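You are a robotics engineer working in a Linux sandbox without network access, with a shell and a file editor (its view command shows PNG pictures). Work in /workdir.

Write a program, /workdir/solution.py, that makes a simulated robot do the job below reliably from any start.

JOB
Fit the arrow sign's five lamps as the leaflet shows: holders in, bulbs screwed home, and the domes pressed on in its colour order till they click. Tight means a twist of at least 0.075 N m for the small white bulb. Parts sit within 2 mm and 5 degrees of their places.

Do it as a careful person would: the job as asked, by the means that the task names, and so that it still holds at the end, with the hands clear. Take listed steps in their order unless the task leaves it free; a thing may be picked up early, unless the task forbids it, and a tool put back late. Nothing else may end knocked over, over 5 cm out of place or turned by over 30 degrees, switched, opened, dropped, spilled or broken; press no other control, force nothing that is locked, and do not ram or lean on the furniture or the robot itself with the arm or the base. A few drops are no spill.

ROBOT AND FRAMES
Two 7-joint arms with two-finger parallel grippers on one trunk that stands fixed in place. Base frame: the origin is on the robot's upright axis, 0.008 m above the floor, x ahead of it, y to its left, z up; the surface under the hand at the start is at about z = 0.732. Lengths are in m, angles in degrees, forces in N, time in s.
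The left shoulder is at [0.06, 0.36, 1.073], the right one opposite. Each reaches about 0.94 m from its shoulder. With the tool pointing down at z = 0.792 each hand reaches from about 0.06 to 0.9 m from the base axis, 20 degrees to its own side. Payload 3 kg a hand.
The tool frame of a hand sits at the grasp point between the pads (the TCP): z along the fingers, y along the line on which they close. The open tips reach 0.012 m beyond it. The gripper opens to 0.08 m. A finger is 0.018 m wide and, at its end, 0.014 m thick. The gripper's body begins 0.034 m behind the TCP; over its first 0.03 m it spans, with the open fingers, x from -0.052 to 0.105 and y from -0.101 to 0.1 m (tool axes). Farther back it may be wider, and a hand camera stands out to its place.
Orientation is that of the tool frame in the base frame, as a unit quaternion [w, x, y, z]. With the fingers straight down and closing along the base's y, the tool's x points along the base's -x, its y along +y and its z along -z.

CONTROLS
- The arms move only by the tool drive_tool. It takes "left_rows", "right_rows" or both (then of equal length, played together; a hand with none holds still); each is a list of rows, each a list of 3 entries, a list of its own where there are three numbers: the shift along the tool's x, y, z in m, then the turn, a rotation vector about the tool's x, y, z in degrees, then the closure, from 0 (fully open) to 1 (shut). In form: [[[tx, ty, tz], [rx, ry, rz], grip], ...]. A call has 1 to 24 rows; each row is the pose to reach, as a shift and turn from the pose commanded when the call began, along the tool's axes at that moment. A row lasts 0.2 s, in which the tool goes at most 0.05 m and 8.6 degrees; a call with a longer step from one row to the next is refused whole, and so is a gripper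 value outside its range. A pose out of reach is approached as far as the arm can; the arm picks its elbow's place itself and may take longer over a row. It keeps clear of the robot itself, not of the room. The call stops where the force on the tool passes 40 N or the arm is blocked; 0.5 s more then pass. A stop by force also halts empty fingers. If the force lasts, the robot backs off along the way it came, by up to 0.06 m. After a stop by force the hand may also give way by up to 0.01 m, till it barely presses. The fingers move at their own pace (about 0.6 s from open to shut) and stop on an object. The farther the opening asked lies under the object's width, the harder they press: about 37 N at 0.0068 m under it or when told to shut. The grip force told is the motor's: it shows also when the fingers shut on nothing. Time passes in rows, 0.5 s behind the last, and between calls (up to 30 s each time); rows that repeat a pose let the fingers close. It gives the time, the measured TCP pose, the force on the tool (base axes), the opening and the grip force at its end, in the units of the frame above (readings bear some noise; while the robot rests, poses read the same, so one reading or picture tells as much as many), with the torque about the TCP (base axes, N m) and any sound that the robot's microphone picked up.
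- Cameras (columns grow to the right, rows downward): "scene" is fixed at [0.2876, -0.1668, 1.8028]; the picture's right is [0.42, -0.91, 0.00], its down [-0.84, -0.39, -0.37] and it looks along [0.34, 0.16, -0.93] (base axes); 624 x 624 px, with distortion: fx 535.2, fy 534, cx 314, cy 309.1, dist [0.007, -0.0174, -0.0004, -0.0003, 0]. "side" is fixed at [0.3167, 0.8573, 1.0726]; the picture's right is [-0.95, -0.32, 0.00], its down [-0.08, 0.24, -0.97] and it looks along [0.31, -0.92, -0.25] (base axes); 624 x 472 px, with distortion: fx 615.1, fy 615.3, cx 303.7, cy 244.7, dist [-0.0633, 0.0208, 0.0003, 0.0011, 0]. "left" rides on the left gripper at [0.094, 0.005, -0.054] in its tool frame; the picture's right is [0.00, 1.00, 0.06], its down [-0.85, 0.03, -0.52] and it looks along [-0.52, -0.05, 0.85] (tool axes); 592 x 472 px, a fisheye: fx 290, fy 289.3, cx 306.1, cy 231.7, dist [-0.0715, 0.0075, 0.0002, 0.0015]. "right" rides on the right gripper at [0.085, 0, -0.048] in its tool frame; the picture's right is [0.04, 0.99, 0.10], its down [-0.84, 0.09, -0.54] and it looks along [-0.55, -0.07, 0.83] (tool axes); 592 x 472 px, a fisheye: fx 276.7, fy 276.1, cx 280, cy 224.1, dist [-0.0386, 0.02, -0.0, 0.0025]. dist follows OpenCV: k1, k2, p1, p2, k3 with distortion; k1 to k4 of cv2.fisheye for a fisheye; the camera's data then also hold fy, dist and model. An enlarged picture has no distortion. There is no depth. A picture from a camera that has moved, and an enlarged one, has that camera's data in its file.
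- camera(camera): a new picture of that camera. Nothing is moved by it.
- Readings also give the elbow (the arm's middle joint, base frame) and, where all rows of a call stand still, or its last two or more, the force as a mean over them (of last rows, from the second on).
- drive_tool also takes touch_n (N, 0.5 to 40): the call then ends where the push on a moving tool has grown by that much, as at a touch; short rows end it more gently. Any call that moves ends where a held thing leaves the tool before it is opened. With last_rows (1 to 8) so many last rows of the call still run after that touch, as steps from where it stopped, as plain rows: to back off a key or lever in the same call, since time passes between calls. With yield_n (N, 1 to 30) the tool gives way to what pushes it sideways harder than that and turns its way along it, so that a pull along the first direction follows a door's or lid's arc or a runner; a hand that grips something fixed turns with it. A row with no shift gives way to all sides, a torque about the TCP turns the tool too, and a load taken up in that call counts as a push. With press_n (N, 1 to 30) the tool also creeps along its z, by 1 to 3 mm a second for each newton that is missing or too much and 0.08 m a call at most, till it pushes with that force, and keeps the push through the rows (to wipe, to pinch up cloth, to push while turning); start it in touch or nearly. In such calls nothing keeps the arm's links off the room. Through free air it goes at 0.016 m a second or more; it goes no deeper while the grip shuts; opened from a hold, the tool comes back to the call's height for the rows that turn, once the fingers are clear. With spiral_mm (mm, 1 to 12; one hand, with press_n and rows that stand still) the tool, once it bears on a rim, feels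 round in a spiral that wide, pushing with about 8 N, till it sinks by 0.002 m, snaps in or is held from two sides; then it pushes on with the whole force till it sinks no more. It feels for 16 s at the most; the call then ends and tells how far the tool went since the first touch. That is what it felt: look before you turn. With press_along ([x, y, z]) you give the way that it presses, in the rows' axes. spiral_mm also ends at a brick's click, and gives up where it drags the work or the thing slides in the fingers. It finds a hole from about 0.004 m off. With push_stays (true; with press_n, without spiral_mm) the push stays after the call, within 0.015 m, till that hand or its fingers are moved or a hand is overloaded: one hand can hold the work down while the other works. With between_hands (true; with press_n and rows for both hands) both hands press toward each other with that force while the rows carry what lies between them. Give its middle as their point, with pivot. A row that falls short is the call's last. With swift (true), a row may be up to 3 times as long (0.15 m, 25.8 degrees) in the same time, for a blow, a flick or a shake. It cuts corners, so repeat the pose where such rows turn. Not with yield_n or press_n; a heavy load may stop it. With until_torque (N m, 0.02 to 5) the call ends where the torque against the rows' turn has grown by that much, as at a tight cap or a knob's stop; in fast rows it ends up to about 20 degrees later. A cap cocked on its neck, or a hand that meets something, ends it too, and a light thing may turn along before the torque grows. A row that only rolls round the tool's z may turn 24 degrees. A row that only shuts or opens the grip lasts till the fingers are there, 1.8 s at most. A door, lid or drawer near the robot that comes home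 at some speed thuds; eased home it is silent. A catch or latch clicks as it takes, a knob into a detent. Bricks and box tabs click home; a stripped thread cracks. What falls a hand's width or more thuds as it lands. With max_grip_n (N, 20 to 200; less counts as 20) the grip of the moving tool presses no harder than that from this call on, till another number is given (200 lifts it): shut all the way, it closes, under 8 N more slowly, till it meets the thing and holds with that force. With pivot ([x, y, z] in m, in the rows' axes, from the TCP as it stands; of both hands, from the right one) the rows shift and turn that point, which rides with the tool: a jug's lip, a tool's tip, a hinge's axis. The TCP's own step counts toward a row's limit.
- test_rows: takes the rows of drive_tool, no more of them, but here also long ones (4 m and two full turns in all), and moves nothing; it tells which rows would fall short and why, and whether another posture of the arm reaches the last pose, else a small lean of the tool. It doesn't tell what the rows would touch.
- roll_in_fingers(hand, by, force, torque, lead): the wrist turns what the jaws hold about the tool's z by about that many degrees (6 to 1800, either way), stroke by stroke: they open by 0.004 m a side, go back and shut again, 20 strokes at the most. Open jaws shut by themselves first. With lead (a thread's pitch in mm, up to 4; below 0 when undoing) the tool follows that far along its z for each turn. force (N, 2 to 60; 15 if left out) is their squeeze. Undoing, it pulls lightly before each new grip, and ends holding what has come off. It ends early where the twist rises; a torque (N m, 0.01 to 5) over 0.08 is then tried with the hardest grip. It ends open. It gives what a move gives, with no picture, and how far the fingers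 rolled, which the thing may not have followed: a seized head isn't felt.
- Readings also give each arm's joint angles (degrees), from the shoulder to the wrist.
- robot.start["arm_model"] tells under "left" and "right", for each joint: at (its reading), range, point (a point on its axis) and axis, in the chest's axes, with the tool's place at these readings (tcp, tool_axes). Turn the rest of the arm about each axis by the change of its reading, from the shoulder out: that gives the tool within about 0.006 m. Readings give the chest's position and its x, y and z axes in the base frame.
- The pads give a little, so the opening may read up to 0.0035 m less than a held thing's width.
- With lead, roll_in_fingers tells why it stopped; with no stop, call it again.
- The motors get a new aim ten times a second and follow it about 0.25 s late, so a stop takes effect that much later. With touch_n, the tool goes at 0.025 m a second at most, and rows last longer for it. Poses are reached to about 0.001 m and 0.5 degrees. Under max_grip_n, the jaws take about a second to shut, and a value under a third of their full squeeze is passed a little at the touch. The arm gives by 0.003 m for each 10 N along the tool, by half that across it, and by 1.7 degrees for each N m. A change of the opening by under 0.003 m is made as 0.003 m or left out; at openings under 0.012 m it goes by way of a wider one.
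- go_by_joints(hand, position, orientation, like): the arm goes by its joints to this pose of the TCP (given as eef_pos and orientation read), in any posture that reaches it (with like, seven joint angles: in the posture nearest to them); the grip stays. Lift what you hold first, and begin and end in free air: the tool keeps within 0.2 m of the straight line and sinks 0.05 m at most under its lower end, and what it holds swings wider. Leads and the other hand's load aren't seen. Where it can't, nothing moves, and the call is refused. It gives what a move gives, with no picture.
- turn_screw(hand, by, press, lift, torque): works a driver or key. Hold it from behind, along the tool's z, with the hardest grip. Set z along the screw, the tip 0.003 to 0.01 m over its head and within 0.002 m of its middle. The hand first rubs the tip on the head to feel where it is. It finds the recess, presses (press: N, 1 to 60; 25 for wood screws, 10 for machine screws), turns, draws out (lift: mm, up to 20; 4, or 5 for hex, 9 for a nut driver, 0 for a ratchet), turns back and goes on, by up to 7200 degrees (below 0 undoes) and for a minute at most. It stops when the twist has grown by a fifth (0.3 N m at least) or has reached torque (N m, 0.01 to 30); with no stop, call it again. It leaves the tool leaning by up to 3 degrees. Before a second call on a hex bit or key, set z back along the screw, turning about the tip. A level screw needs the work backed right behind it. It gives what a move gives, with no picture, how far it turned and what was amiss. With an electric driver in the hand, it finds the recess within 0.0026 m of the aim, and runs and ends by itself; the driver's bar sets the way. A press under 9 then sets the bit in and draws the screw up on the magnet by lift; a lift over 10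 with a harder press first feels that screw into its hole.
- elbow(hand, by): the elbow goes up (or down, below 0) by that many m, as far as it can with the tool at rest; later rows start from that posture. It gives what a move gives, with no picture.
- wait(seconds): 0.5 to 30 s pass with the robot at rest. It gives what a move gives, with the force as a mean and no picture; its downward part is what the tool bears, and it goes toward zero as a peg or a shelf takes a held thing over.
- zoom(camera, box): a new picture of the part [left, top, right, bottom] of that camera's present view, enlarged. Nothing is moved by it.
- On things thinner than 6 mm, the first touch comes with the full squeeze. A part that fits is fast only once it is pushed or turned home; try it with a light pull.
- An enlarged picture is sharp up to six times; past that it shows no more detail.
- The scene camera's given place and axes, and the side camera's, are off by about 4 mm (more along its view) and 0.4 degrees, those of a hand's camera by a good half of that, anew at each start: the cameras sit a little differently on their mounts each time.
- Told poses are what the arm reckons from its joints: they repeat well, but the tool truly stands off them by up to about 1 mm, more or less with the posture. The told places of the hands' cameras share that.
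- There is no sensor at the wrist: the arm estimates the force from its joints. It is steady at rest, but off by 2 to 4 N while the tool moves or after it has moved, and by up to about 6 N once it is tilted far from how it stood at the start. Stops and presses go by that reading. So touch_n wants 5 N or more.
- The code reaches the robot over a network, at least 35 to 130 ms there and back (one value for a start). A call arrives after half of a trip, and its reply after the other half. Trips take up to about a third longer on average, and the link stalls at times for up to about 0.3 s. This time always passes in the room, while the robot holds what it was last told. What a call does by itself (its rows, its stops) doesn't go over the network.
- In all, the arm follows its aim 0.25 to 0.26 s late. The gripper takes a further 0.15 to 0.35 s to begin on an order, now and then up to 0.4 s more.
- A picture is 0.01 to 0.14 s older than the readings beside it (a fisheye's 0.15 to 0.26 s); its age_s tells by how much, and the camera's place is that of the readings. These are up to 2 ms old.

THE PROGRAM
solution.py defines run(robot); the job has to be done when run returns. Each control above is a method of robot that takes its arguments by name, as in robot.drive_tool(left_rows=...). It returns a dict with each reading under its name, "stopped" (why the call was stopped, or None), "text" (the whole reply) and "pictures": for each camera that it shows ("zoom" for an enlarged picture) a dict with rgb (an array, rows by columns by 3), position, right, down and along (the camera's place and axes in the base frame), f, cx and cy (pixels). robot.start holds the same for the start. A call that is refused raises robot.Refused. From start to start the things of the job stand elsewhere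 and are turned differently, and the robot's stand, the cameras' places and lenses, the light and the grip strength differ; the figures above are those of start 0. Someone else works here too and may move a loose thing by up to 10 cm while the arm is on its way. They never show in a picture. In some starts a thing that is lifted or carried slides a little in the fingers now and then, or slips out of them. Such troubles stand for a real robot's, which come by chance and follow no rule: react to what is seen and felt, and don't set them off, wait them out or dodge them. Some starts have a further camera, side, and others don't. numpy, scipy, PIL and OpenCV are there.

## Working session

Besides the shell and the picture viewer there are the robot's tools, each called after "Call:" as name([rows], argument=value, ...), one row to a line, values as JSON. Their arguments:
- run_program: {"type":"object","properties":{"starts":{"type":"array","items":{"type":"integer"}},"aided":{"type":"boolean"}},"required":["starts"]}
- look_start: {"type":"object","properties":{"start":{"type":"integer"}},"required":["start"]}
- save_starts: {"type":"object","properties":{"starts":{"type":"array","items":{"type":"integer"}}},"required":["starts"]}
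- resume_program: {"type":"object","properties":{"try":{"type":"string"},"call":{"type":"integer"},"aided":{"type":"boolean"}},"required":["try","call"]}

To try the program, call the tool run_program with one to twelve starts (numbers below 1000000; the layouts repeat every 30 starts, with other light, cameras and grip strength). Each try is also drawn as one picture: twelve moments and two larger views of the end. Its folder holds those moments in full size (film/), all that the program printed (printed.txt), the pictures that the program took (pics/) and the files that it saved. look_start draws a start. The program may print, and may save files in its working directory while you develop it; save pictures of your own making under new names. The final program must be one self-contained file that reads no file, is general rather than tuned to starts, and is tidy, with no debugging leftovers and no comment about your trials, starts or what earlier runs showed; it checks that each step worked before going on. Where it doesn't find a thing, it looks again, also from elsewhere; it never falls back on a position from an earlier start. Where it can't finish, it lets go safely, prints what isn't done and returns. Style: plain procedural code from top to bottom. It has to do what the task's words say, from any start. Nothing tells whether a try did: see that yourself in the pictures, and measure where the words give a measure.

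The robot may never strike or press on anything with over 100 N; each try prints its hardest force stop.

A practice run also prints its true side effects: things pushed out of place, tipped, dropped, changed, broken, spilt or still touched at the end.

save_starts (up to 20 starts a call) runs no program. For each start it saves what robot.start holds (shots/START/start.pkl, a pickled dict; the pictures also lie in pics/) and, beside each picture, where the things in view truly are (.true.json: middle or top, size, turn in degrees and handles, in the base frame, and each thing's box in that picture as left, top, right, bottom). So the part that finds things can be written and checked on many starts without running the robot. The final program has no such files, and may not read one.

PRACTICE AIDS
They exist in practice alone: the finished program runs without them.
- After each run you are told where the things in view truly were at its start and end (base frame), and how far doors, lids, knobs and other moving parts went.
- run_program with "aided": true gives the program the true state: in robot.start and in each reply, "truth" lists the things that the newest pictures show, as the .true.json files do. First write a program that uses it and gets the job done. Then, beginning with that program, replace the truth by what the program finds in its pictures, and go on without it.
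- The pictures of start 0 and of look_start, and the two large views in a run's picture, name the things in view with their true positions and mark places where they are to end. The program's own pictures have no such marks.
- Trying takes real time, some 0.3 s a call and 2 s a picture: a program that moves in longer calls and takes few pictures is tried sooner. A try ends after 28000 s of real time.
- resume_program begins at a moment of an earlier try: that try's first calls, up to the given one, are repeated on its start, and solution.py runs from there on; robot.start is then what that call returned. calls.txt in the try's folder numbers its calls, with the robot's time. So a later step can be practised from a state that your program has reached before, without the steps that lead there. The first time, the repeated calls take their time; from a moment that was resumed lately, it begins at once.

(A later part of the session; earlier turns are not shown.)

View /workdir/tmp/a.png

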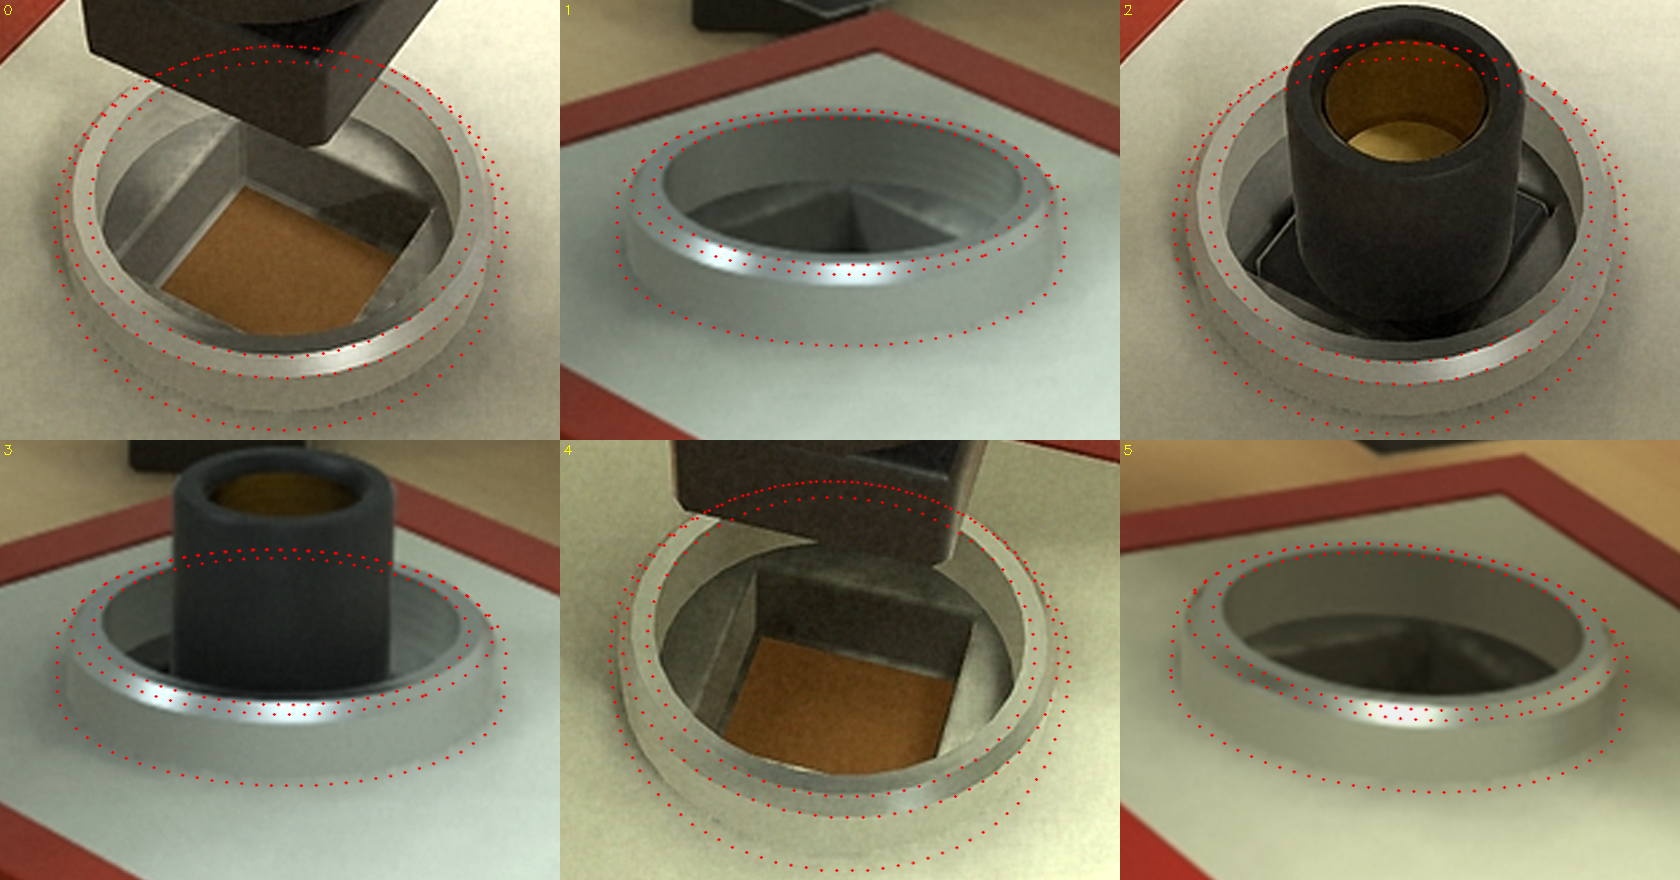

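```bash
cd /workdir && wc -l src/*.py dev/*.py && cat mk.sh
```

```text
    89 src/a_head.py
    74 src/b_shapes.py
   139 src/c_motion.py
    80 src/d_camera.py
    99 src/e_fit.py
    75 src/f_sign.py
   223 src/g_parts.py
    40 src/h_leaflet.py
   112 src/i_survey.py
   118 src/j_plan.py
   145 src/k_handle.py
   144 src/l_fit.py
    72 src/z_run.py
    24 dev/c1.py
    47 dev/dim1.py
    31 dev/dim2.py
    44 dev/dim3.py
    31 dev/e1.py
    27 dev/e2.py
    33 dev/e3.py
    22 dev/e4.py
    42 dev/lib.py
    65 dev/log.py
    62 dev/m0.py
    18 dev/o1.py
    24 dev/plan_all.py
    10 dev/prof.py
    23 dev/t1.py
    26 dev/t2.py
    12 dev/t3.py
     6 dev/t4.py
    14 dev/t5.py
    19 dev/t6.py
  1990 total
#!/bin/bash
# mk.sh [final|extra.py]
cd /workdir
if [ "$1" = final ]; then cat src/*.py | grep -v '^ *note(' | grep -v 'traceback' > solution.py; else cat src/*.py dev/log.py $1 > solution.py; fi
python3 -c "import solution" && wc -l solution.py
```

```bash
cd /workdir && cat src/a_head.py src/b_shapes.py src/c_motion.py src/d_camera.py
```

```text
"""Fit the arrow sign's five lamps: holders in, bulbs screwed home, domes pressed on.

Poses are 4 x 4 matrices in the base frame; lengths are in m and angles in degrees.
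A part's own frame has its origin at its foot and z along its axis, upward when fitted.
"""
import cv2
import numpy as np
from scipy.spatial.transform import Rotation

HANDS = ("left", "right")
SIDE = {"left": 1, "right": -1}
OTHER = {"left": "right", "right": "left"}
X, Y, Z = np.eye(3)
MM = 0.001

# What is known of the robot (last reply, commanded poses, cameras) and of the bench.
rig = {}
bench = {}


# ---------------------------------------------------------------- geometry

def unit(v):
    return np.asarray(v, float) / np.linalg.norm(v, axis=-1, keepdims=True)


def shift(v):
    pose = np.eye(4)
    pose[:3, 3] = v
    return pose


def turn(degrees):
    """The pose that turns by a rotation vector."""
    pose = np.eye(4)
    pose[:3, :3] = cv2.Rodrigues(np.radians(np.asarray(degrees, float)))[0]
    return pose


def about(point, degrees):
    return shift(point) @ turn(degrees) @ shift(-np.asarray(point))


def inverse(pose):
    return np.linalg.inv(pose)


def apply(pose, points):
    return np.asarray(points, float) @ pose[:3, :3].T + pose[:3, 3]


def turn_of(pose):
    return Rotation.from_matrix(pose[:3, :3]).as_rotvec(degrees=True)


def angle_between(a, b):
    return np.degrees(np.arccos(np.clip(unit(a) @ unit(b), -1, 1)))


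def swing(a, b):
    """The smallest rotation vector that takes direction a to direction b."""
    axis = np.cross(a, b)
    return angle_between(a, b) * (unit(axis) if np.linalg.norm(axis) > 1e-9 else X)


def bearing(v):
    return np.degrees(np.arctan2(v[1], v[0]))


def wrap(angle, middle=0.0, period=360.0):
    return middle + (angle - middle + period / 2) % period - period / 2


def grid(reach, count):
    """Level points in a square round the origin."""
    steps = np.linspace(-reach, reach, count)
    return np.stack(np.meshgrid(steps, steps, [0]), axis=-1).reshape(-1, 3)


def tool_pose(place, yaw, lean=(0, 0, 0)):
    """Fingers down, turned by yaw about the vertical, then leant by a rotation vector."""
    return shift(place) @ turn(lean) @ turn(Z * yaw) @ np.diag([-1.0, 1, -1, 1])


def yaw_and_lean(pose):
    lean = swing(-Z, pose[:3, 2])
    return bearing(-(turn(-lean) @ pose)[:3, 0]), lean


# ---------------------------------------------------------------- shapes
# A shape is a list of convex solids, each given by its corners.

FULL_OPENING = 80 * MM
WRIST_BEHIND = 207 * MM
WRIST_ASIDE = 88 * MM
ARM_LENGTH = 716 * MM
YAW_RANGE = 150


def lathe(*profile):
    """Corners of a round solid from (radius, height) pairs in mm."""
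    angles = np.linspace(0, 2 * np.pi, 32, endpoint=False)
    return MM * np.array([[r * np.cos(a), r * np.sin(a), z] for r, z in profile for a in angles])


def stack(*layers):
    """Corners of a solid from rectangles (x from, x to, y from, y to, z) in mm."""
    return MM * np.array([[x, y, z] for x0, x1, y0, y1, z in layers for x in (x0, x1) for y in (y0, y1)], float)


def block(x0, x1, y0, y1, z0, z1):
    return stack((x0, x1, y0, y1, z0), (x0, x1, y0, y1, z1))


def both_fingers(solids, width):
    return [(solid + [0, width / 2, 0]) * [1, side, 1] for solid in solids for side in (1, -1)]


def mirrored(*half):
    """A level loop from the corners of one half, in mm."""
    return MM * np.array([[x, y, 0] for x, y in half] + [[x, -y, 0] for x, y in half[::-1] if y], float)


def placed(pose, solids):
    return [apply(pose, solid) for solid in solids]


# The gripper, in the tool's frame.
PAD = [stack((-8.65, 8.65, 0, 9.4, -5.45), (-8.65, 8.65, 0, 9.4, 9.1), (-5.75, 5.75, 0, 9.4, 12))]
FINGER = [stack((-9, 9, 9.4, 14, -4), (-9, 9, 9.4, 14, 9), (-6, 6, 9.4, 14, 12)),
          stack((-9, 9, 8, 14, -4), (-10, 10, 15, 25, -20)),
          stack((-10, 10, 12, 25, -20), (-10.5, 10.5, 12, 26, -34))]
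PALM = [stack((-20, 20, -101, 101, -34), (-28, 28, -103, 103, -100))]
PLUG = [block(-53, -20, -35, 35, -100, -50)]
CAMERA = [block(-18, 30, -20, 20, -30, 14)]

# The sign and its jig at their usual size: origin in the middle of the sign's face, x to its point.
SIGN_EDGE = mirrored((-210, 43.5), (84, 43.5), (84, 84), (210, 0))
SIGN_FACE = mirrored((-202.8, 35.7), (88.6, 35.7), (88.6, 70.5), (196.8, 0))
SEATS = MM * np.array([[-168 + 73.5 * k, 0, 0] for k in range(5)])
RING = lathe((20.5, 0), (20.5, 5), (19.3, 6.3))
PEGS = [(-217, 0), (-170, 50.5), (-170, -50.5), (77, 50), (77, -50), (152, 47), (152, -47)]
TABLE_LEVEL = -29.8 * MM
JIG = [block(-373, 373, -106, 235, -29.8, -21.3), block(-329, -85, 120, 150, -21.3, -9.3),
       block(-210, 84, -43.5, 43.5, -21.3, 0), SIGN_EDGE[2:5]]
JIG += [lathe((6, -6)) + MM * np.array([x, y, 0]) for x, y in PEGS] + [RING + seat for seat in SEATS]
LEAFLET_FOOT, LEAFLET_HALF_WIDTH, LEAFLET_SLOPE = 241 * MM, 210 * MM, 1.73

# The parts at their usual size.
SHAPES = {
    "holder": [np.r_[block(-10.3, 10.3, -9.4, 9.4, 0.3, 9.7), block(-9.4, 9.4, -10.3, 10.3, 0.3, 9.7)],
               lathe((9.9, 9.7), (9.9, 28.9), (9.3, 29.6))],
    "bulb": [lathe((2.6, 0), (4.8, 2.6), (6.3, 4.8), (6.3, 15.3)),
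             lathe((6.6, 15.3), (8.7, 18), (10.5, 21.5), (10.5, 33.6), (8.3, 38), (4.5, 40.4), (0.5, 41))],
    "dome": [lathe((22.8, 0), (22.8, 7), (21.4, 35), (20, 41.3), (17.8, 45.5), (15, 48.9), (11, 51.8),
                   (5.7, 53.8), (0.5, 54.4))],
    "ring": [RING],
}
# Where the colour changes on a part, and a point behind that line.
SEAMS = {"holder": [], "bulb": [(lathe((6.6, 15.3)), Z * 16.5 * MM), (lathe((4.8, 2.6)), Z * 6 * MM)], "dome": [],
         "ring": [(lathe((17.2, 6.3)), -Z), (lathe((19.3, 6.3)), -Z)]}


# ---------------------------------------------------------------- arms

def call(control, **arguments):
    """Use a control of the robot and keep its readings."""
    reply = getattr(rig["robot"], control)(**arguments)
    if "left_eef_pos" in reply:
        rig["reply"] = reply
    return reply


def measured(hand):
    w, x, y, z = rig["reply"][hand + "_orientation"]
    pose = shift(rig["reply"][hand + "_eef_pos"])
    pose[:3, :3] = Rotation.from_quat([x, y, z, w]).as_matrix()
    return pose


def opening(hand):
    return rig["reply"][hand + "_width"]


def set_up(robot):
    rig.clear()
    bench.clear()
    rig.update(robot=robot, reply=robot.start, aim={}, closure={}, shoulder={}, lens={}, mount={},
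               mount_error={}, held={})
    for hand in HANDS:
        picture = robot.start["pictures"][hand]
        rig["aim"][hand] = measured(hand)
        rig["closure"][hand] = float(np.clip(1 - opening(hand) / FULL_OPENING, 0, 1))
        rig["shoulder"][hand] = np.add(robot.start["chest position"],
                                       robot.start["arm_model"][hand]["point"][0])
        rig["lens"][hand] = picture
        rig["mount"][hand] = inverse(measured(hand)) @ told_pose(picture)
        rig["mount_error"][hand] = np.eye(4)
        rig["held"][hand] = None


def middle_yaw(hand, place):
    """The yaw at which the last joint is in the middle of its range."""
    return bearing(place - rig["shoulder"][hand]) - 45 * SIDE[hand]


def stretch(hand, pose):
    """How far the wrist is from the shoulder at this pose of the tool."""
    axis = pose[:3, 2]
    line = pose[:3, 3] - WRIST_BEHIND * axis - rig["shoulder"][hand]
    return np.linalg.norm(line - WRIST_ASIDE * unit(line - (line @ axis) * axis))


def reaches(hand, pose, spare=0.0):
    yaw = wrap(yaw_and_lean(pose)[0] - middle_yaw(hand, pose[:3, 3]))
    return abs(yaw) < YAW_RANGE and 0.27 < stretch(hand, pose) < ARM_LENGTH - spare


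def way(hand, goals, step):
    """Poses a row apart through the goals, turning the way that the last joint allows."""
    place = rig["aim"][hand][:3, 3]
    yaw, lean = yaw_and_lean(rig["aim"][hand])
    last_joint = rig["reply"][hand + "_joint angles"][6]
    yaw = wrap(yaw, middle_yaw(hand, place) + SIDE[hand] * (last_joint + 45))
    here, poses = np.r_[place, yaw, lean], []
    for goal in goals:
        yaw, lean = yaw_and_lean(goal)
        there = np.r_[goal[:3, 3], wrap(yaw, middle_yaw(hand, goal[:3, 3])), lean]
        if abs(wrap(yaw - here[3])) < 15 and np.linalg.norm(there[:2] - here[:2]) < 0.05:
            there[3] = wrap(yaw, here[3])
        change = there - here
        turning = abs(change[3]) + np.linalg.norm(change[4:])
        count = int(np.ceil(max(np.linalg.norm(change[:3]) / step, turning / 8, 1)))
        for k in range(1, count + 1):
            between = here + change * k / count
            poses.append(tool_pose(between[:3], between[3], between[4:]))
        here = there
    return poses


def drive(hand, poses, **options):
    """Play poses as rows. Returns why the hand stopped early, or None."""
    for first in range(0, len(poses), 21):
        steps = [inverse(rig["aim"][hand]) @ pose for pose in poses[first:first + 21]]
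        rows = [[s[:3, 3].tolist(), turn_of(s).tolist(), rig["closure"][hand]] for s in steps]
        reply = call("drive_tool", **{hand + "_rows": rows}, **options)
        aim = rig["aim"][hand] @ steps[-1]
        stopped = reply["stopped"] or ("out of reach" if "out of reach" in reply["text"] else None)
        error = inverse(aim) @ measured(hand)
        if stopped or "press_n" in options or "yield_n" in options or np.linalg.norm(error[:3, 3]) > 8 * MM:
            aim = measured(hand)
        elif np.linalg.norm(steps[-1][:3, 3]) > 15 * MM and "touch_n" not in options:
            aim = aim @ shift(0.3 * error[:3, 3]) @ turn(0.3 * turn_of(error))
        rig["aim"][hand] = aim
        if stopped:
            return stopped
    return None


def move(hand, *goals, step=0.04, **options):
    """Go through the goals in straight lines and come to rest at the last."""
    poses = way(hand, goals, step)
    return drive(hand, poses + poses[-1:], **options)


def set_jaws(hand, width, force=20):
    rig["closure"][hand] = float(np.clip(1 - width / FULL_OPENING, 0, 1))
    call("drive_tool", **{hand + "_rows": [[[0, 0, 0], [0, 0, 0], rig["closure"][hand]]]}, max_grip_n=force)


def go(hand, *goals, **options):
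    """A move that has to arrive."""
    stopped = move(hand, *goals, **options)
    if stopped:
        raise RuntimeError(f"the {hand} hand stopped: {stopped}")


def at_least(pose, height):
    return shift(Z * max(height - pose[2, 3], 0)) @ pose


def aloft(pose):
    """The pose, raised till the hand and its load clear everything on the bench."""
    return at_least(pose, bench["table"] + 0.135)


def stand_aside(hand, y):
    """Take a hand out of the way of the other, which is to work at y."""
    clear = max(SIDE[hand] * y + 0.42, 0.36)
    if SIDE[hand] * rig["aim"][hand][1, 3] < SIDE[hand] * y + 0.34:
        go(hand, aloft(rig["aim"][hand]), tool_pose([0.38, SIDE[hand] * clear, bench["table"] + 0.22], -45 * SIDE[hand]))


def travel(hand, goal):
    """Go to a pose: straight if it is close by, else up, over the bench and down."""
    here = rig["aim"][hand]
    if np.linalg.norm((goal - here)[:2, 3]) < 0.025 and np.linalg.norm(turn_of(inverse(here) @ goal)) < 20:
        go(hand, goal)
    else:
        go(hand, aloft(here), aloft(goal), goal)


# ---------------------------------------------------------------- cameras

def told_pose(picture):
    pose = shift(picture["position"])
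    pose[:3, :3] = Rotation.from_matrix(np.c_[picture["right"], picture["down"], picture["along"]]).as_matrix()
    return pose


def make_view(hand, picture):
    """A picture with its camera's pose and with the parts of the hands that may stand in its way."""
    hands = placed(measured(hand), PALM + both_fingers(PAD + FINGER, opening(hand)))
    other = measured(OTHER[hand])
    if angle_between(other[:3, 3] - picture["position"], picture["along"]) < 50:
        hands += placed(other, both_fingers(PAD + FINGER, opening(OTHER[hand])))
    return dict(picture, hand=hand, told=told_pose(picture), tool=measured(hand), opening=opening(hand), hands=hands)


def eye(view):
    """The camera's pose, with the error of its mount taken out."""
    return view["told"] @ rig["mount_error"][view["hand"]]


def through_lens(lens, points):
    """Pixels of points given in the camera's frame."""
    if lens.get("model") == "fisheye":
        aside = np.maximum(np.hypot(points[..., 0], points[..., 1]), 1e-9)
        angle = np.arctan2(aside, points[..., 2])
        bent = angle * (1 + sum(k * angle ** (2 * n + 2) for n, k in enumerate(lens["dist"])))
        flat = points[..., :2] * (bent / aside)[..., None]
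    else:
        flat = points[..., :2] / np.maximum(points[..., 2:], 1e-3)
    return flat * [lens["f"], lens.get("fy", lens["f"])] + [lens["cx"], lens["cy"]]


def project(view, points):
    return through_lens(view, apply(inverse(eye(view)), points))


def ray(view, pixels):
    flat = (np.asarray(pixels, float) - [view["cx"], view["cy"]]) / view["f"]
    return unit(np.concatenate([flat, np.ones_like(flat[..., :1])], axis=-1) @ eye(view)[:3, :3].T)


def on_level(view, pixels, height):
    origin, along = eye(view)[:3, 3], ray(view, pixels)
    return origin + along * (height - origin[2]) / along[..., 2:]


def in_picture(view, pixels, border=0):
    rows, columns = view["rgb"].shape[:2]
    return np.all((pixels >= border) & (pixels <= np.array([columns, rows]) - 1 - border), axis=-1)


def sample(image, pixels):
    pixels = np.asarray(pixels, np.float32)
    return cv2.remap(image, pixels[..., 0], pixels[..., 1], cv2.INTER_LINEAR, borderMode=cv2.BORDER_REPLICATE)


def look(hand, middle, radius):
    """An enlarged picture, from the hand's camera, of a ball round a point."""
    lens = rig["lens"][hand]
    seen = apply(inverse(measured(hand) @ rig["mount"][hand] @ rig["mount_error"][hand]), middle)
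    size = np.array(lens["rgb"].shape[1::-1])
    ends = through_lens(lens, seen + np.outer([-radius, radius], X))
    pixel = np.clip(ends.mean(axis=0), 20, size - 20)
    half = np.array([max(abs(ends[1, 0] - ends[0, 0]) / 2, 40), 16])
    box = np.r_[np.maximum(pixel - half, 0), np.minimum(pixel + half, size)]
    return make_view(hand, call("zoom", camera=hand, box=[int(b) for b in box])["pictures"]["zoom"])


def viewpoint(hand, target, yaw, back, up):
    """The tool's pose that puts its camera so far back from a point and over it, or as near as it reaches."""
    ahead = turn(Z * yaw)[:3, 0]
    lean = np.cross(ahead, Z) * max(np.degrees(np.arctan2(back, up)) - 38, 0)
    pose = tool_pose(target - back * ahead + up * Z, yaw, lean) @ shift(-rig["mount"][hand][:3, 3])
    while stretch(hand, pose) > ARM_LENGTH - 0.015:
        pose = shift(0.01 * unit(rig["shoulder"][hand] - pose[:3, 3]) * [1, 1, 0]) @ pose
    return pose
```

```bash
cd /workdir && cat src/e_fit.py src/f_sign.py src/g_parts.py
```

```text
# ---------------------------------------------------------------- fitting shapes to pictures

def hull_of(pixels):
    """Indices of the outermost pixels, in the order that has the inside on the left."""
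    return cv2.convexHull(pixels.astype(np.float32), returnPoints=False)[:, 0]


def covered(view, solids, pixels, margin):
    """Which pixels lie within a margin (in pixels) of the solids."""
    hit = np.zeros(len(pixels), bool)
    for solid in solids:
        corners = project(view, solid)
        corners = corners[hull_of(corners)]
        if len(corners) > 2:
            sides = unit(np.roll(corners, -1, axis=0) - corners)
            outward = np.c_[sides[:, 1], -sides[:, 0]]
            hit |= (pixels @ outward.T - np.sum(corners * outward, axis=1)).max(axis=1) < margin
    return hit


def along_loop(view, loop, spacing):
    """Points spread evenly over a closed line as the view shows it, and their directions."""
    sides = np.roll(loop, -1, axis=0) - loop
    sight = unit(loop - eye(view)[:3, 3])
    marks = np.r_[0, np.cumsum(np.linalg.norm(sides - sight * np.sum(sides * sight, axis=1)[:, None], axis=1))]
    places = np.interp(np.arange(spacing / 2, marks[-1], spacing), marks, np.arange(len(marks)))
    side = np.minimum(places.astype(int), len(loop) - 1)
    return loop[side] + (places - side)[:, None] * sides[side], unit(sides[side])


def outline(view, solids, loops, screens, spacing):
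    """The visible points of the solids' outline and of loops, with their outward normals in the picture.

    A loop comes with a point behind it: it shows where it faces the camera as seen from there.
    """
    points, directions = [], []
    for k, solid in enumerate(solids):
        on_loop, along = along_loop(view, solid[hull_of(project(view, solid))], spacing)
        free = ~covered(view, solids[:k] + solids[k + 1:], project(view, on_loop), 0.5)
        points.append(on_loop[free])
        directions.append(along[free])
    for loop, behind in loops:
        on_loop, along = along_loop(view, loop, spacing)
        free = np.sum(unit(on_loop - behind) * unit(eye(view)[:3, 3] - on_loop), axis=1) > 0.15
        points.append(on_loop[free])
        directions.append(along[free])
    points, directions = np.concatenate(points), np.concatenate(directions)
    pixels = project(view, points)
    along = project(view, points + 0.1 * MM * directions) - pixels + 1e-9
    margin = 1.2 * MM * view["f"] / np.linalg.norm(points - eye(view)[:3, 3], axis=1)
    seen = in_picture(view, pixels, 4) & ~covered(view, screens, pixels, margin)
    return points[seen], pixels[seen], unit(np.c_[along[:, 1], -along[:, 0]])[seen]


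def tones(view):
    """The picture on a scale on which an edge is as strong in the shade as in the light."""
    if "tones" not in view:
        view["tones"] = np.log(cv2.GaussianBlur(view["rgb"].astype(np.float32), (0, 0), 0.7) + 60)
    return view["tones"]


def find_edges(view, points, pixels, normals, span, inside=None):
    """For each point of an outline the nearby edge, as a plane through the camera.

    With a map that is high inside the thing, its falling flank counts; else any step in colour.
    Returns the planes' normals, how far the points are from them, and how clear the edges are.
    """
    sight = points - eye(view)[:3, 3]
    pixel_size = np.linalg.norm(ray(view, pixels + normals) - unit(sight), axis=1) * np.linalg.norm(sight, axis=1)
    reach = max(span / np.median(pixel_size), 2.0)
    pace = max(reach / 12, 0.5)
    offsets = np.arange(-16, 17) * pace
    sideways = np.c_[-normals[:, 1], normals[:, 0]]
    lines = pixels[:, None] + offsets[None, :, None] * normals[:, None]
    image, across = tones(view) if inside is None else inside, max(pace, 1.2) * normals[:, None]
    steps = np.mean([sample(image, lines + k * sideways[:, None] - across)
                     - sample(image, lines + k * sideways[:, None] + across) for k in (-1.5, 0, 1.5)], axis=0)
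    steps = np.linalg.norm(steps, axis=2) if inside is None else np.maximum(steps, 0)
    before, at, after = steps[:, :-2], steps[:, 1:-1], steps[:, 2:]
    worth = ((at >= before) & (at > after)) * at ** 2 / (at ** 2 + 0.15 ** 2) * at ** 0.3
    best = np.argmax(worth * np.exp(-(offsets[1:-1] / reach) ** 2), axis=1)
    before, at, after, worth = (a[np.arange(len(best)), best] for a in (before, at, after, worth))
    offset = offsets[best + 1] + pace * np.clip(0.5 * (after - before) / (2 * at - before - after + 1e-6), -0.5, 0.5)
    found = pixels + offset[:, None] * normals
    planes = unit(np.cross(ray(view, found + sideways), ray(view, found)))
    clear = (worth > 0) * at ** 4 / (at ** 4 + 0.05 ** 4)
    return planes, -np.sum(planes * sight, axis=1), clear


def solve(slopes, gaps, weights, span, so_far, spread):
    """One step of robust least squares, with each unknown held to its spread round nought."""
    step = np.zeros(len(spread))
    for _ in range(4):
        robust = weights / (1 + ((gaps - slopes @ step) / (0.4 * span)) ** 2) ** 2
        step = np.linalg.solve((slopes.T * robust) @ slopes + np.diag(spread ** -2.0),
                               (slopes.T * robust) @ gaps - so_far / spread ** 2)
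    return step


# ---------------------------------------------------------------- the sign and the cameras' mounts

def redness(view):
    red, green, blue = cv2.split(tones(view))
    return np.minimum(red - 2 * green + blue, red - green)


def spot_sign(views):
    """The sign's rough pose and size, from the red rim in a plan made of the views; or None."""
    cell, height = 3 * MM, 0.77
    x, y = np.meshgrid(np.arange(0.15, 1.1, cell), np.arange(-0.7, 0.7, cell))
    points = np.stack([x, y, np.full_like(x, height)], axis=-1)
    total, count = np.zeros(x.shape, np.float32), np.zeros(x.shape, np.float32)
    for view in views:
        pixels = project(view, points)
        weight = in_picture(view, pixels) / np.linalg.norm(points - eye(view)[:3, 3], axis=-1) ** 8
        total += weight * np.clip(sample(redness(view), pixels), -0.1, 0.5)
        count += weight
    plan = cv2.GaussianBlur(total / np.maximum(count, 1e-6), (0, 0), 1.2)
    found = []
    for yaw in range(-180, 180, 2):
        for size in (0.93, 0.965, 1.0, 1.035, 1.07):
            rim = np.zeros((171, 171), np.float32)
            for loop, value in ((SIGN_EDGE, 1), (SIGN_FACE, 0)):
                cv2.fillPoly(rim, [np.int32(8 * (apply(turn(Z * yaw), loop * size)[:, :2] / cell + 85))], value, shift=3)
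            match = cv2.matchTemplate(plan, (rim - cv2.GaussianBlur(rim, (0, 0), 4)) / rim.sum(), cv2.TM_CCORR)
            _, score, _, (column, row) = cv2.minMaxLoc(match)
            found.append((score, shift(points[row + 85, column + 85]) @ turn(Z * yaw), size))
    score, pose, size = max(found, key=lambda f: f[0])
    return (pose, size) if score > 0.05 else None


def calibrate(finger_views, sign_views, pose, size):
    """Fit the sign's pose and size together with the errors of both cameras' mounts.

    The pads pin each camera to its hand, and the sign's white face pins the views to each other.
    Returns the share of the face's edge that was found where it should be.
    """
    spread = np.array([20 * MM] * 3 + [5, 0.05] + [2 * MM, 2 * MM, 3 * MM, 0.25, 0.25, 0.25] * 2)
    unknowns = np.zeros(17)
    for span in MM * np.array([12, 8, 6, 4, 3, 2, 1.5, 1, 0.7, 0.5, 0.4]):
        bench["sign"], bench["size"] = shift(unknowns[:3]) @ pose @ turn(Z * unknowns[3]), size + unknowns[4]
        rows, agreeing = [], []
        for k, view in enumerate(finger_views + sign_views):
            of_sign = k >= len(finger_views)
            if of_sign:
                points, pixels, normals = outline(view, [], [(on_sign(SIGN_FACE), on_sign(-Z))], view["hands"], 3.5 * MM)
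                inside = -redness(view) if span > 1.8 * MM else tones(view)[..., 1].copy()
            else:
                pads, fingers = (placed(view["tool"], both_fingers(s, view["opening"])) for s in (PAD, FINGER))
                points, pixels, normals = outline(view, pads, [], fingers, 0.6 * MM)
                inside = -tones(view).max(axis=2)
            if len(points) < 10:
                continue
            planes, gaps, clear = find_edges(view, points, pixels, normals, span if of_sign else min(span, 5 * MM), inside)
            slopes, arm = np.zeros((len(points), 17)), points - bench["sign"][:3, 3]
            if of_sign:
                slopes[:, :5] = np.c_[planes, np.radians(np.cross(arm, planes)[:, 2]), np.sum(planes * arm, axis=1)]
                agreeing.append(clear * (abs(gaps) < MM))
            first, own = 5 + 6 * HANDS.index(view["hand"]), planes @ eye(view)[:3, :3]
            slopes[:, first:first + 6] = -np.c_[own, np.radians(np.cross(apply(inverse(eye(view)), points), own))]
            sharpness = 0.25 if of_sign else 1.0
            rows.append((slopes * sharpness, gaps * sharpness, clear / (0.4 * MM) ** 2))
        if not agreeing:
            return 0.0
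        unknowns += solve(*(np.concatenate(r) for r in zip(*rows)), span, unknowns, spread)
        for hand, error in zip(HANDS, unknowns[5:].reshape(2, 6)):
            rig["mount_error"][hand] = shift(error[:3]) @ turn(error[3:])
    return np.concatenate(agreeing).mean()


def on_sign(points):
    return apply(bench["sign"], np.asarray(points) * bench["size"])


# ---------------------------------------------------------------- the bench as a height map

MAP_REACH = 170


def shape_of(kind):
    return [solid * bench["size"] for solid in SHAPES[kind]]


def length_of(kind):
    return SHAPES[kind][-1][:, 2].max() * bench["size"]


def solids_of(part):
    return placed(part["pose"], shape_of(part["kind"]))


def middle_of(part):
    return apply(part["pose"], Z * length_of(part["kind"]) / 2)


def others(part):
    return [other for other in bench["parts"] if other is not part]


def relief(centre, parts):
    """Heights round a point, in cells of a millimetre: table, jig, leaflet and the given parts."""
    origin = np.r_[centre[:2] - MAP_REACH * MM, 0]
    steps = np.arange(2 * MAP_REACH + 1, dtype=np.float32) * MM
    back = inverse(bench["jig"])
    along, across = (row[0] * steps + row[1] * steps[:, None] + row @ np.r_[origin, 1] for row in back[:2])
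    leaflet = np.maximum(across - bench["leaflet"], 0) * LEAFLET_SLOPE * (abs(along) < LEAFLET_HALF_WIDTH)
    heights = np.float32(bench["table"] + leaflet)
    solids = placed(bench["jig"], [solid * bench["size"] for solid in JIG])
    solids += [solid for part in parts for solid in solids_of(part)]
    for solid in sorted(solids, key=lambda s: s[:, 2].max()):
        cells = np.int32(np.round((solid - origin)[:, :2] / MM))
        cv2.fillConvexPoly(heights, cv2.convexHull(cells), float(solid[:, 2].max()))
    return origin, heights


def height_over(ground, points):
    origin, heights = ground
    cells = np.clip(np.int32((points[..., :2] - origin[:2]) / MM + 0.5), 0, len(heights) - 1)
    return points[..., 2] - heights[cells[..., 1], cells[..., 0]]


def settled(kind, pose, ground):
    """The pose at the height at which the part touches the ground."""
    return shift(-Z * height_over(ground, apply(pose, np.concatenate(shape_of(kind)))).min()) @ pose


# ---------------------------------------------------------------- finding the parts

UPRIGHT, PROPPED, LYING, INVERTED = np.eye(4), turn(Y * 62), turn(Y * 90), turn(Y * 180)
POSTURES = {"holder": [(UPRIGHT, range(0, 90, 15)), (LYING, range(0, 360, 15)), (INVERTED, range(0, 90, 15))],
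            "bulb": [(LYING, range(0, 180, 15)), (LYING, range(180, 360, 15)), (PROPPED, range(0, 360, 20)),
                     (UPRIGHT, [0])],
            "dome": [(UPRIGHT, [0]), (LYING, range(0, 360, 20))]}
KINDS = {"red": "dome", "yellow": "dome", "green": "dome", "blue": "dome", "black": "holder", "white": "bulb"}
HUES = {"red": 357, "yellow": 43, "green": 130, "blue": 220}
# The mix of red, green and blue in which each colour stands out from the bench.
MARKS = {"red": (1, -1, 0), "yellow": (0.3, 0.7, -1), "green": (-0.8, 1, -0.2), "blue": (-0.7, -0.3, 1),
         "black": (-0.6, -0.3, -0.1), "white": (0, 0, 1)}
RESTING = np.array([10 * MM, 10 * MM, 2 * MM, 4, 4, 30])
LEVEL = np.array([10 * MM, 10 * MM, 0.5 * MM, 0.05, 0.05, 30])
WELL_SEEN = 0.62


def mark(view, colour):
    if colour not in view:
        view[colour] = tones(view) @ np.float32(MARKS[colour])
    return view[colour]


def part_outline(view, part, ground):
    """The points of a part's outline that neither a hand nor anything on the bench hides.

    With them come their weights: a bulb's bare screw shows poorly and counts for less.
    """
    seams = [placed(part["pose"], [p * bench["size"] for p in seam]) for seam in SEAMS[part["kind"]]]
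    points, pixels, normals = outline(view, solids_of(part), seams, view["hands"], length_of(part["kind"]) / 24)
    sight = points[:, None] + unit(eye(view)[:3, 3] - points)[:, None] * MM * np.arange(6, 90, 4)[:, None]
    free = height_over(ground, sight).min(axis=1) > 0
    on_screw = (part["kind"] == "bulb") & (apply(inverse(part["pose"]), points)[:, 2] < 15.4 * MM * bench["size"])
    return points[free], pixels[free], normals[free], np.where(on_screw, 0.4, 1.0)[free]


def fit(part, views, ground, spread=RESTING, axes=np.eye(3), spans=(3, 2, 1.5, 1, 0.7, 0.5)):
    """The part with its pose fitted to the views; spread is how far it may shift and turn along the axes."""
    middle, unknowns, fitted = middle_of(part), np.zeros(6), dict(part)
    for span in MM * np.array(spans):
        rows = []
        for view in views:
            points, pixels, normals, weights = part_outline(view, fitted, ground)
            if len(points) > 8:
                inside = None if part["colour"] == "white" else mark(view, part["colour"])
                planes, gaps, clear = find_edges(view, points, pixels, normals, span, inside)
                slopes = np.c_[planes @ axes, np.radians(np.cross(points - middle_of(fitted), planes)) @ axes]
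                rows.append((slopes, gaps, weights * clear / (0.6 * MM) ** 2))
        if rows:
            unknowns += solve(*(np.concatenate(r) for r in zip(*rows)), span, unknowns, spread)
        fitted["pose"] = shift(axes @ unknowns[:3]) @ about(middle, axes @ unknowns[3:]) @ part["pose"]
    return fitted


def edge_match(view, colour, pixels, normals, weights):
    """For each set of pixels, how well the view has edges there that lie across the normals."""
    if (colour, "slope") not in view:
        slope = np.dstack([cv2.Sobel(mark(view, colour), cv2.CV_32F, *order, scale=-1 / 8) for order in ((1, 0), (0, 1))])
        energy = np.sum(slope ** 2, axis=2, keepdims=True)
        faint = 0.005 if colour == "white" else 0.015
        view[colour, "slope"] = slope / np.sqrt(energy + 6 * np.median(energy) + faint ** 2)
    slope = sample(view[colour, "slope"], pixels)
    falling, skew = np.sum(slope * normals, axis=2), np.sum(slope * normals[:, ::-1] * [1, -1], axis=2)
    falling = falling if colour == "white" else np.maximum(falling, 0)
    return np.maximum(falling ** 2 - skew ** 2, -0.3) @ weights / weights.sum()


def colour_name(rgb):
    hue, saturation, _ = cv2.cvtColor(np.float32([[rgb]]), cv2.COLOR_RGB2HSV)[0, 0]
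    return "white" if saturation < 0.42 else min(HUES, key=lambda name: abs(wrap(hue - HUES[name])))


def has_colour(view, points, colour):
    rgb = np.median(sample(view["rgb"], project(view, points)[None])[0], axis=0)
    dark = rgb.max() < 0.6 * np.median(view["rgb"][::8, ::8].max(axis=2))
    return dark if colour == "black" else colour_name(rgb) == colour and not (dark and colour == "white")


def best_match(candidates, offsets, views, ground):
    """The score and the candidate, shifted by one of the offsets, whose outline matches the views best.

    The candidate is None where no view shows enough of it.
    """
    best = (0, None)
    for part in candidates:
        scores, middle = [], middle_of(part)
        for view in views:
            _, pixels, normals, weights = part_outline(view, part, ground)
            moves = project(view, middle + offsets) - project(view, middle)
            if len(pixels) >= 20:
                scores.append(edge_match(view, part["colour"], pixels + moves[:, None], normals, weights))
        if scores:
            mean = np.mean(scores, axis=0)
            if best[1] is None or mean.max() > best[0]:
                best = (mean.max(), dict(part, pose=shift(offsets[mean.argmax()]) @ part["pose"]))
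    return best


def support(part, views, ground):
    """How well the views show the part's outline (0 to 1); None if none shows enough of its place."""
    whole = [view for view in views if in_picture(view, project(view, np.concatenate(solids_of(part)))).mean() > 0.8]
    matches = [best_match([part], grid(1.5 * MM, 7) @ eye(view)[:3, :3].T, [view], ground) for view in whole]
    scores = [score for score, match in matches if match]
    return np.mean(scores) if scores else None


def blobs(view, colour):
    """Places on the bench where something of the colour and of about the right size stands out."""
    width = 2 * shape_of(KINDS[colour])[-1][:, 0].max()
    steps = np.arange(-0.36, 0.36, width / 14)
    centre = on_level(view, [view["cx"], view["cy"]], bench["table"] + 6 * MM + width / 2)
    points = centre + np.stack(np.meshgrid(steps, steps, [0]), axis=-1)[:, :, 0]
    pixels = project(view, points)
    plan = cv2.medianBlur(sample(mark(view, colour), pixels), 5)
    narrow, wide = (cv2.morphologyEx(plan, cv2.MORPH_OPEN, cv2.getStructuringElement(cv2.MORPH_ELLIPSE, (n, n)))
                    for n in (7, 27))
    excess = cv2.GaussianBlur(narrow - wide, (0, 0), 4)
    peaks = (excess == cv2.dilate(excess, np.ones((9, 9)))) & (excess > (0.1 if colour == "white" else 0.22)) & in_picture(view, pixels, 10)
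    return points[peaks][np.argsort(-excess[peaks])][:24]


def guesses(view, colour, place, ground):
    """For each posture, the resting pose near a place whose outline matches the view best."""
    kind, found = KINDS[colour], []
    offsets = grid(0.27 * length_of(kind), 23)
    level = place[2] - np.median(height_over(ground, place + offsets))
    for posture, yaws in POSTURES[kind] if level < bench["table"] + 40 * MM else []:
        rest = posture @ shift(-Z * length_of(kind) / 2)
        middle = on_level(view, project(view, place), level - apply(rest, np.concatenate(shape_of(kind)))[:, 2].min())
        turned = [dict(kind=kind, colour=colour, seat=None, pose=shift(middle) @ turn(Z * yaw) @ rest) for yaw in yaws]
        found.append(best_match(turned, offsets, [view], ground))
    return [part for score, part in found if score > 0.45]


def levelled(part):
    """The part's pose, turned about its middle to stand or lie level."""
    upward = max(np.r_[part["pose"][:3, :3].T, -part["pose"][:3, :3].T], key=lambda axis: axis[2])
    return about(middle_of(part), swing(upward, Z)) @ part["pose"]


def fit_resting(part, views, ground):
    """Fit a loose part; on even ground it can only stand or lie level."""
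    part = fit(part, views, ground, spans=(5, 4, 3, 2, 1.5, 1))
    corners = np.concatenate(solids_of(part))
    if np.ptp(corners[:, 2] - height_over(ground, corners)) > MM:
        return fit(part, views, ground, spans=(1, 0.7, 0.5))
    return fit(dict(part, pose=settled(part["kind"], levelled(part), ground)), views, ground, LEVEL)


def best_fit(candidates, views, ground):
    """The candidate that the views bear out best, fitted; None if they bear out none."""
    fitted = [fit_resting(part, views, ground) for part in candidates]
    scores = [support(part, views, ground) or 0 for part in fitted]
    return fitted[np.argmax(scores)] if fitted and max(scores) > WELL_SEEN else None


def discover(views, colours):
    """Add the parts of these colours that the views show and that are not known yet."""
    for colour in colours:
        for view in views:
            for place in blobs(view, colour):
                known = [solid for part in bench["parts"] for solid in solids_of(part)]
                if (has_colour(view, place + grid(7 * MM, 7), colour)
                        and not covered(view, known + view["hands"], project(view, place[None]), 1)[0]):
                    ground = relief(place, bench["parts"])
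                    showing = [v for v in views if in_picture(v, project(v, place), 10)]
                    part = best_fit(guesses(view, colour, place, ground), showing, ground)
                    if part and height_over(ground, middle_of(part)) > 0:
                        bench["parts"].append(part)
```

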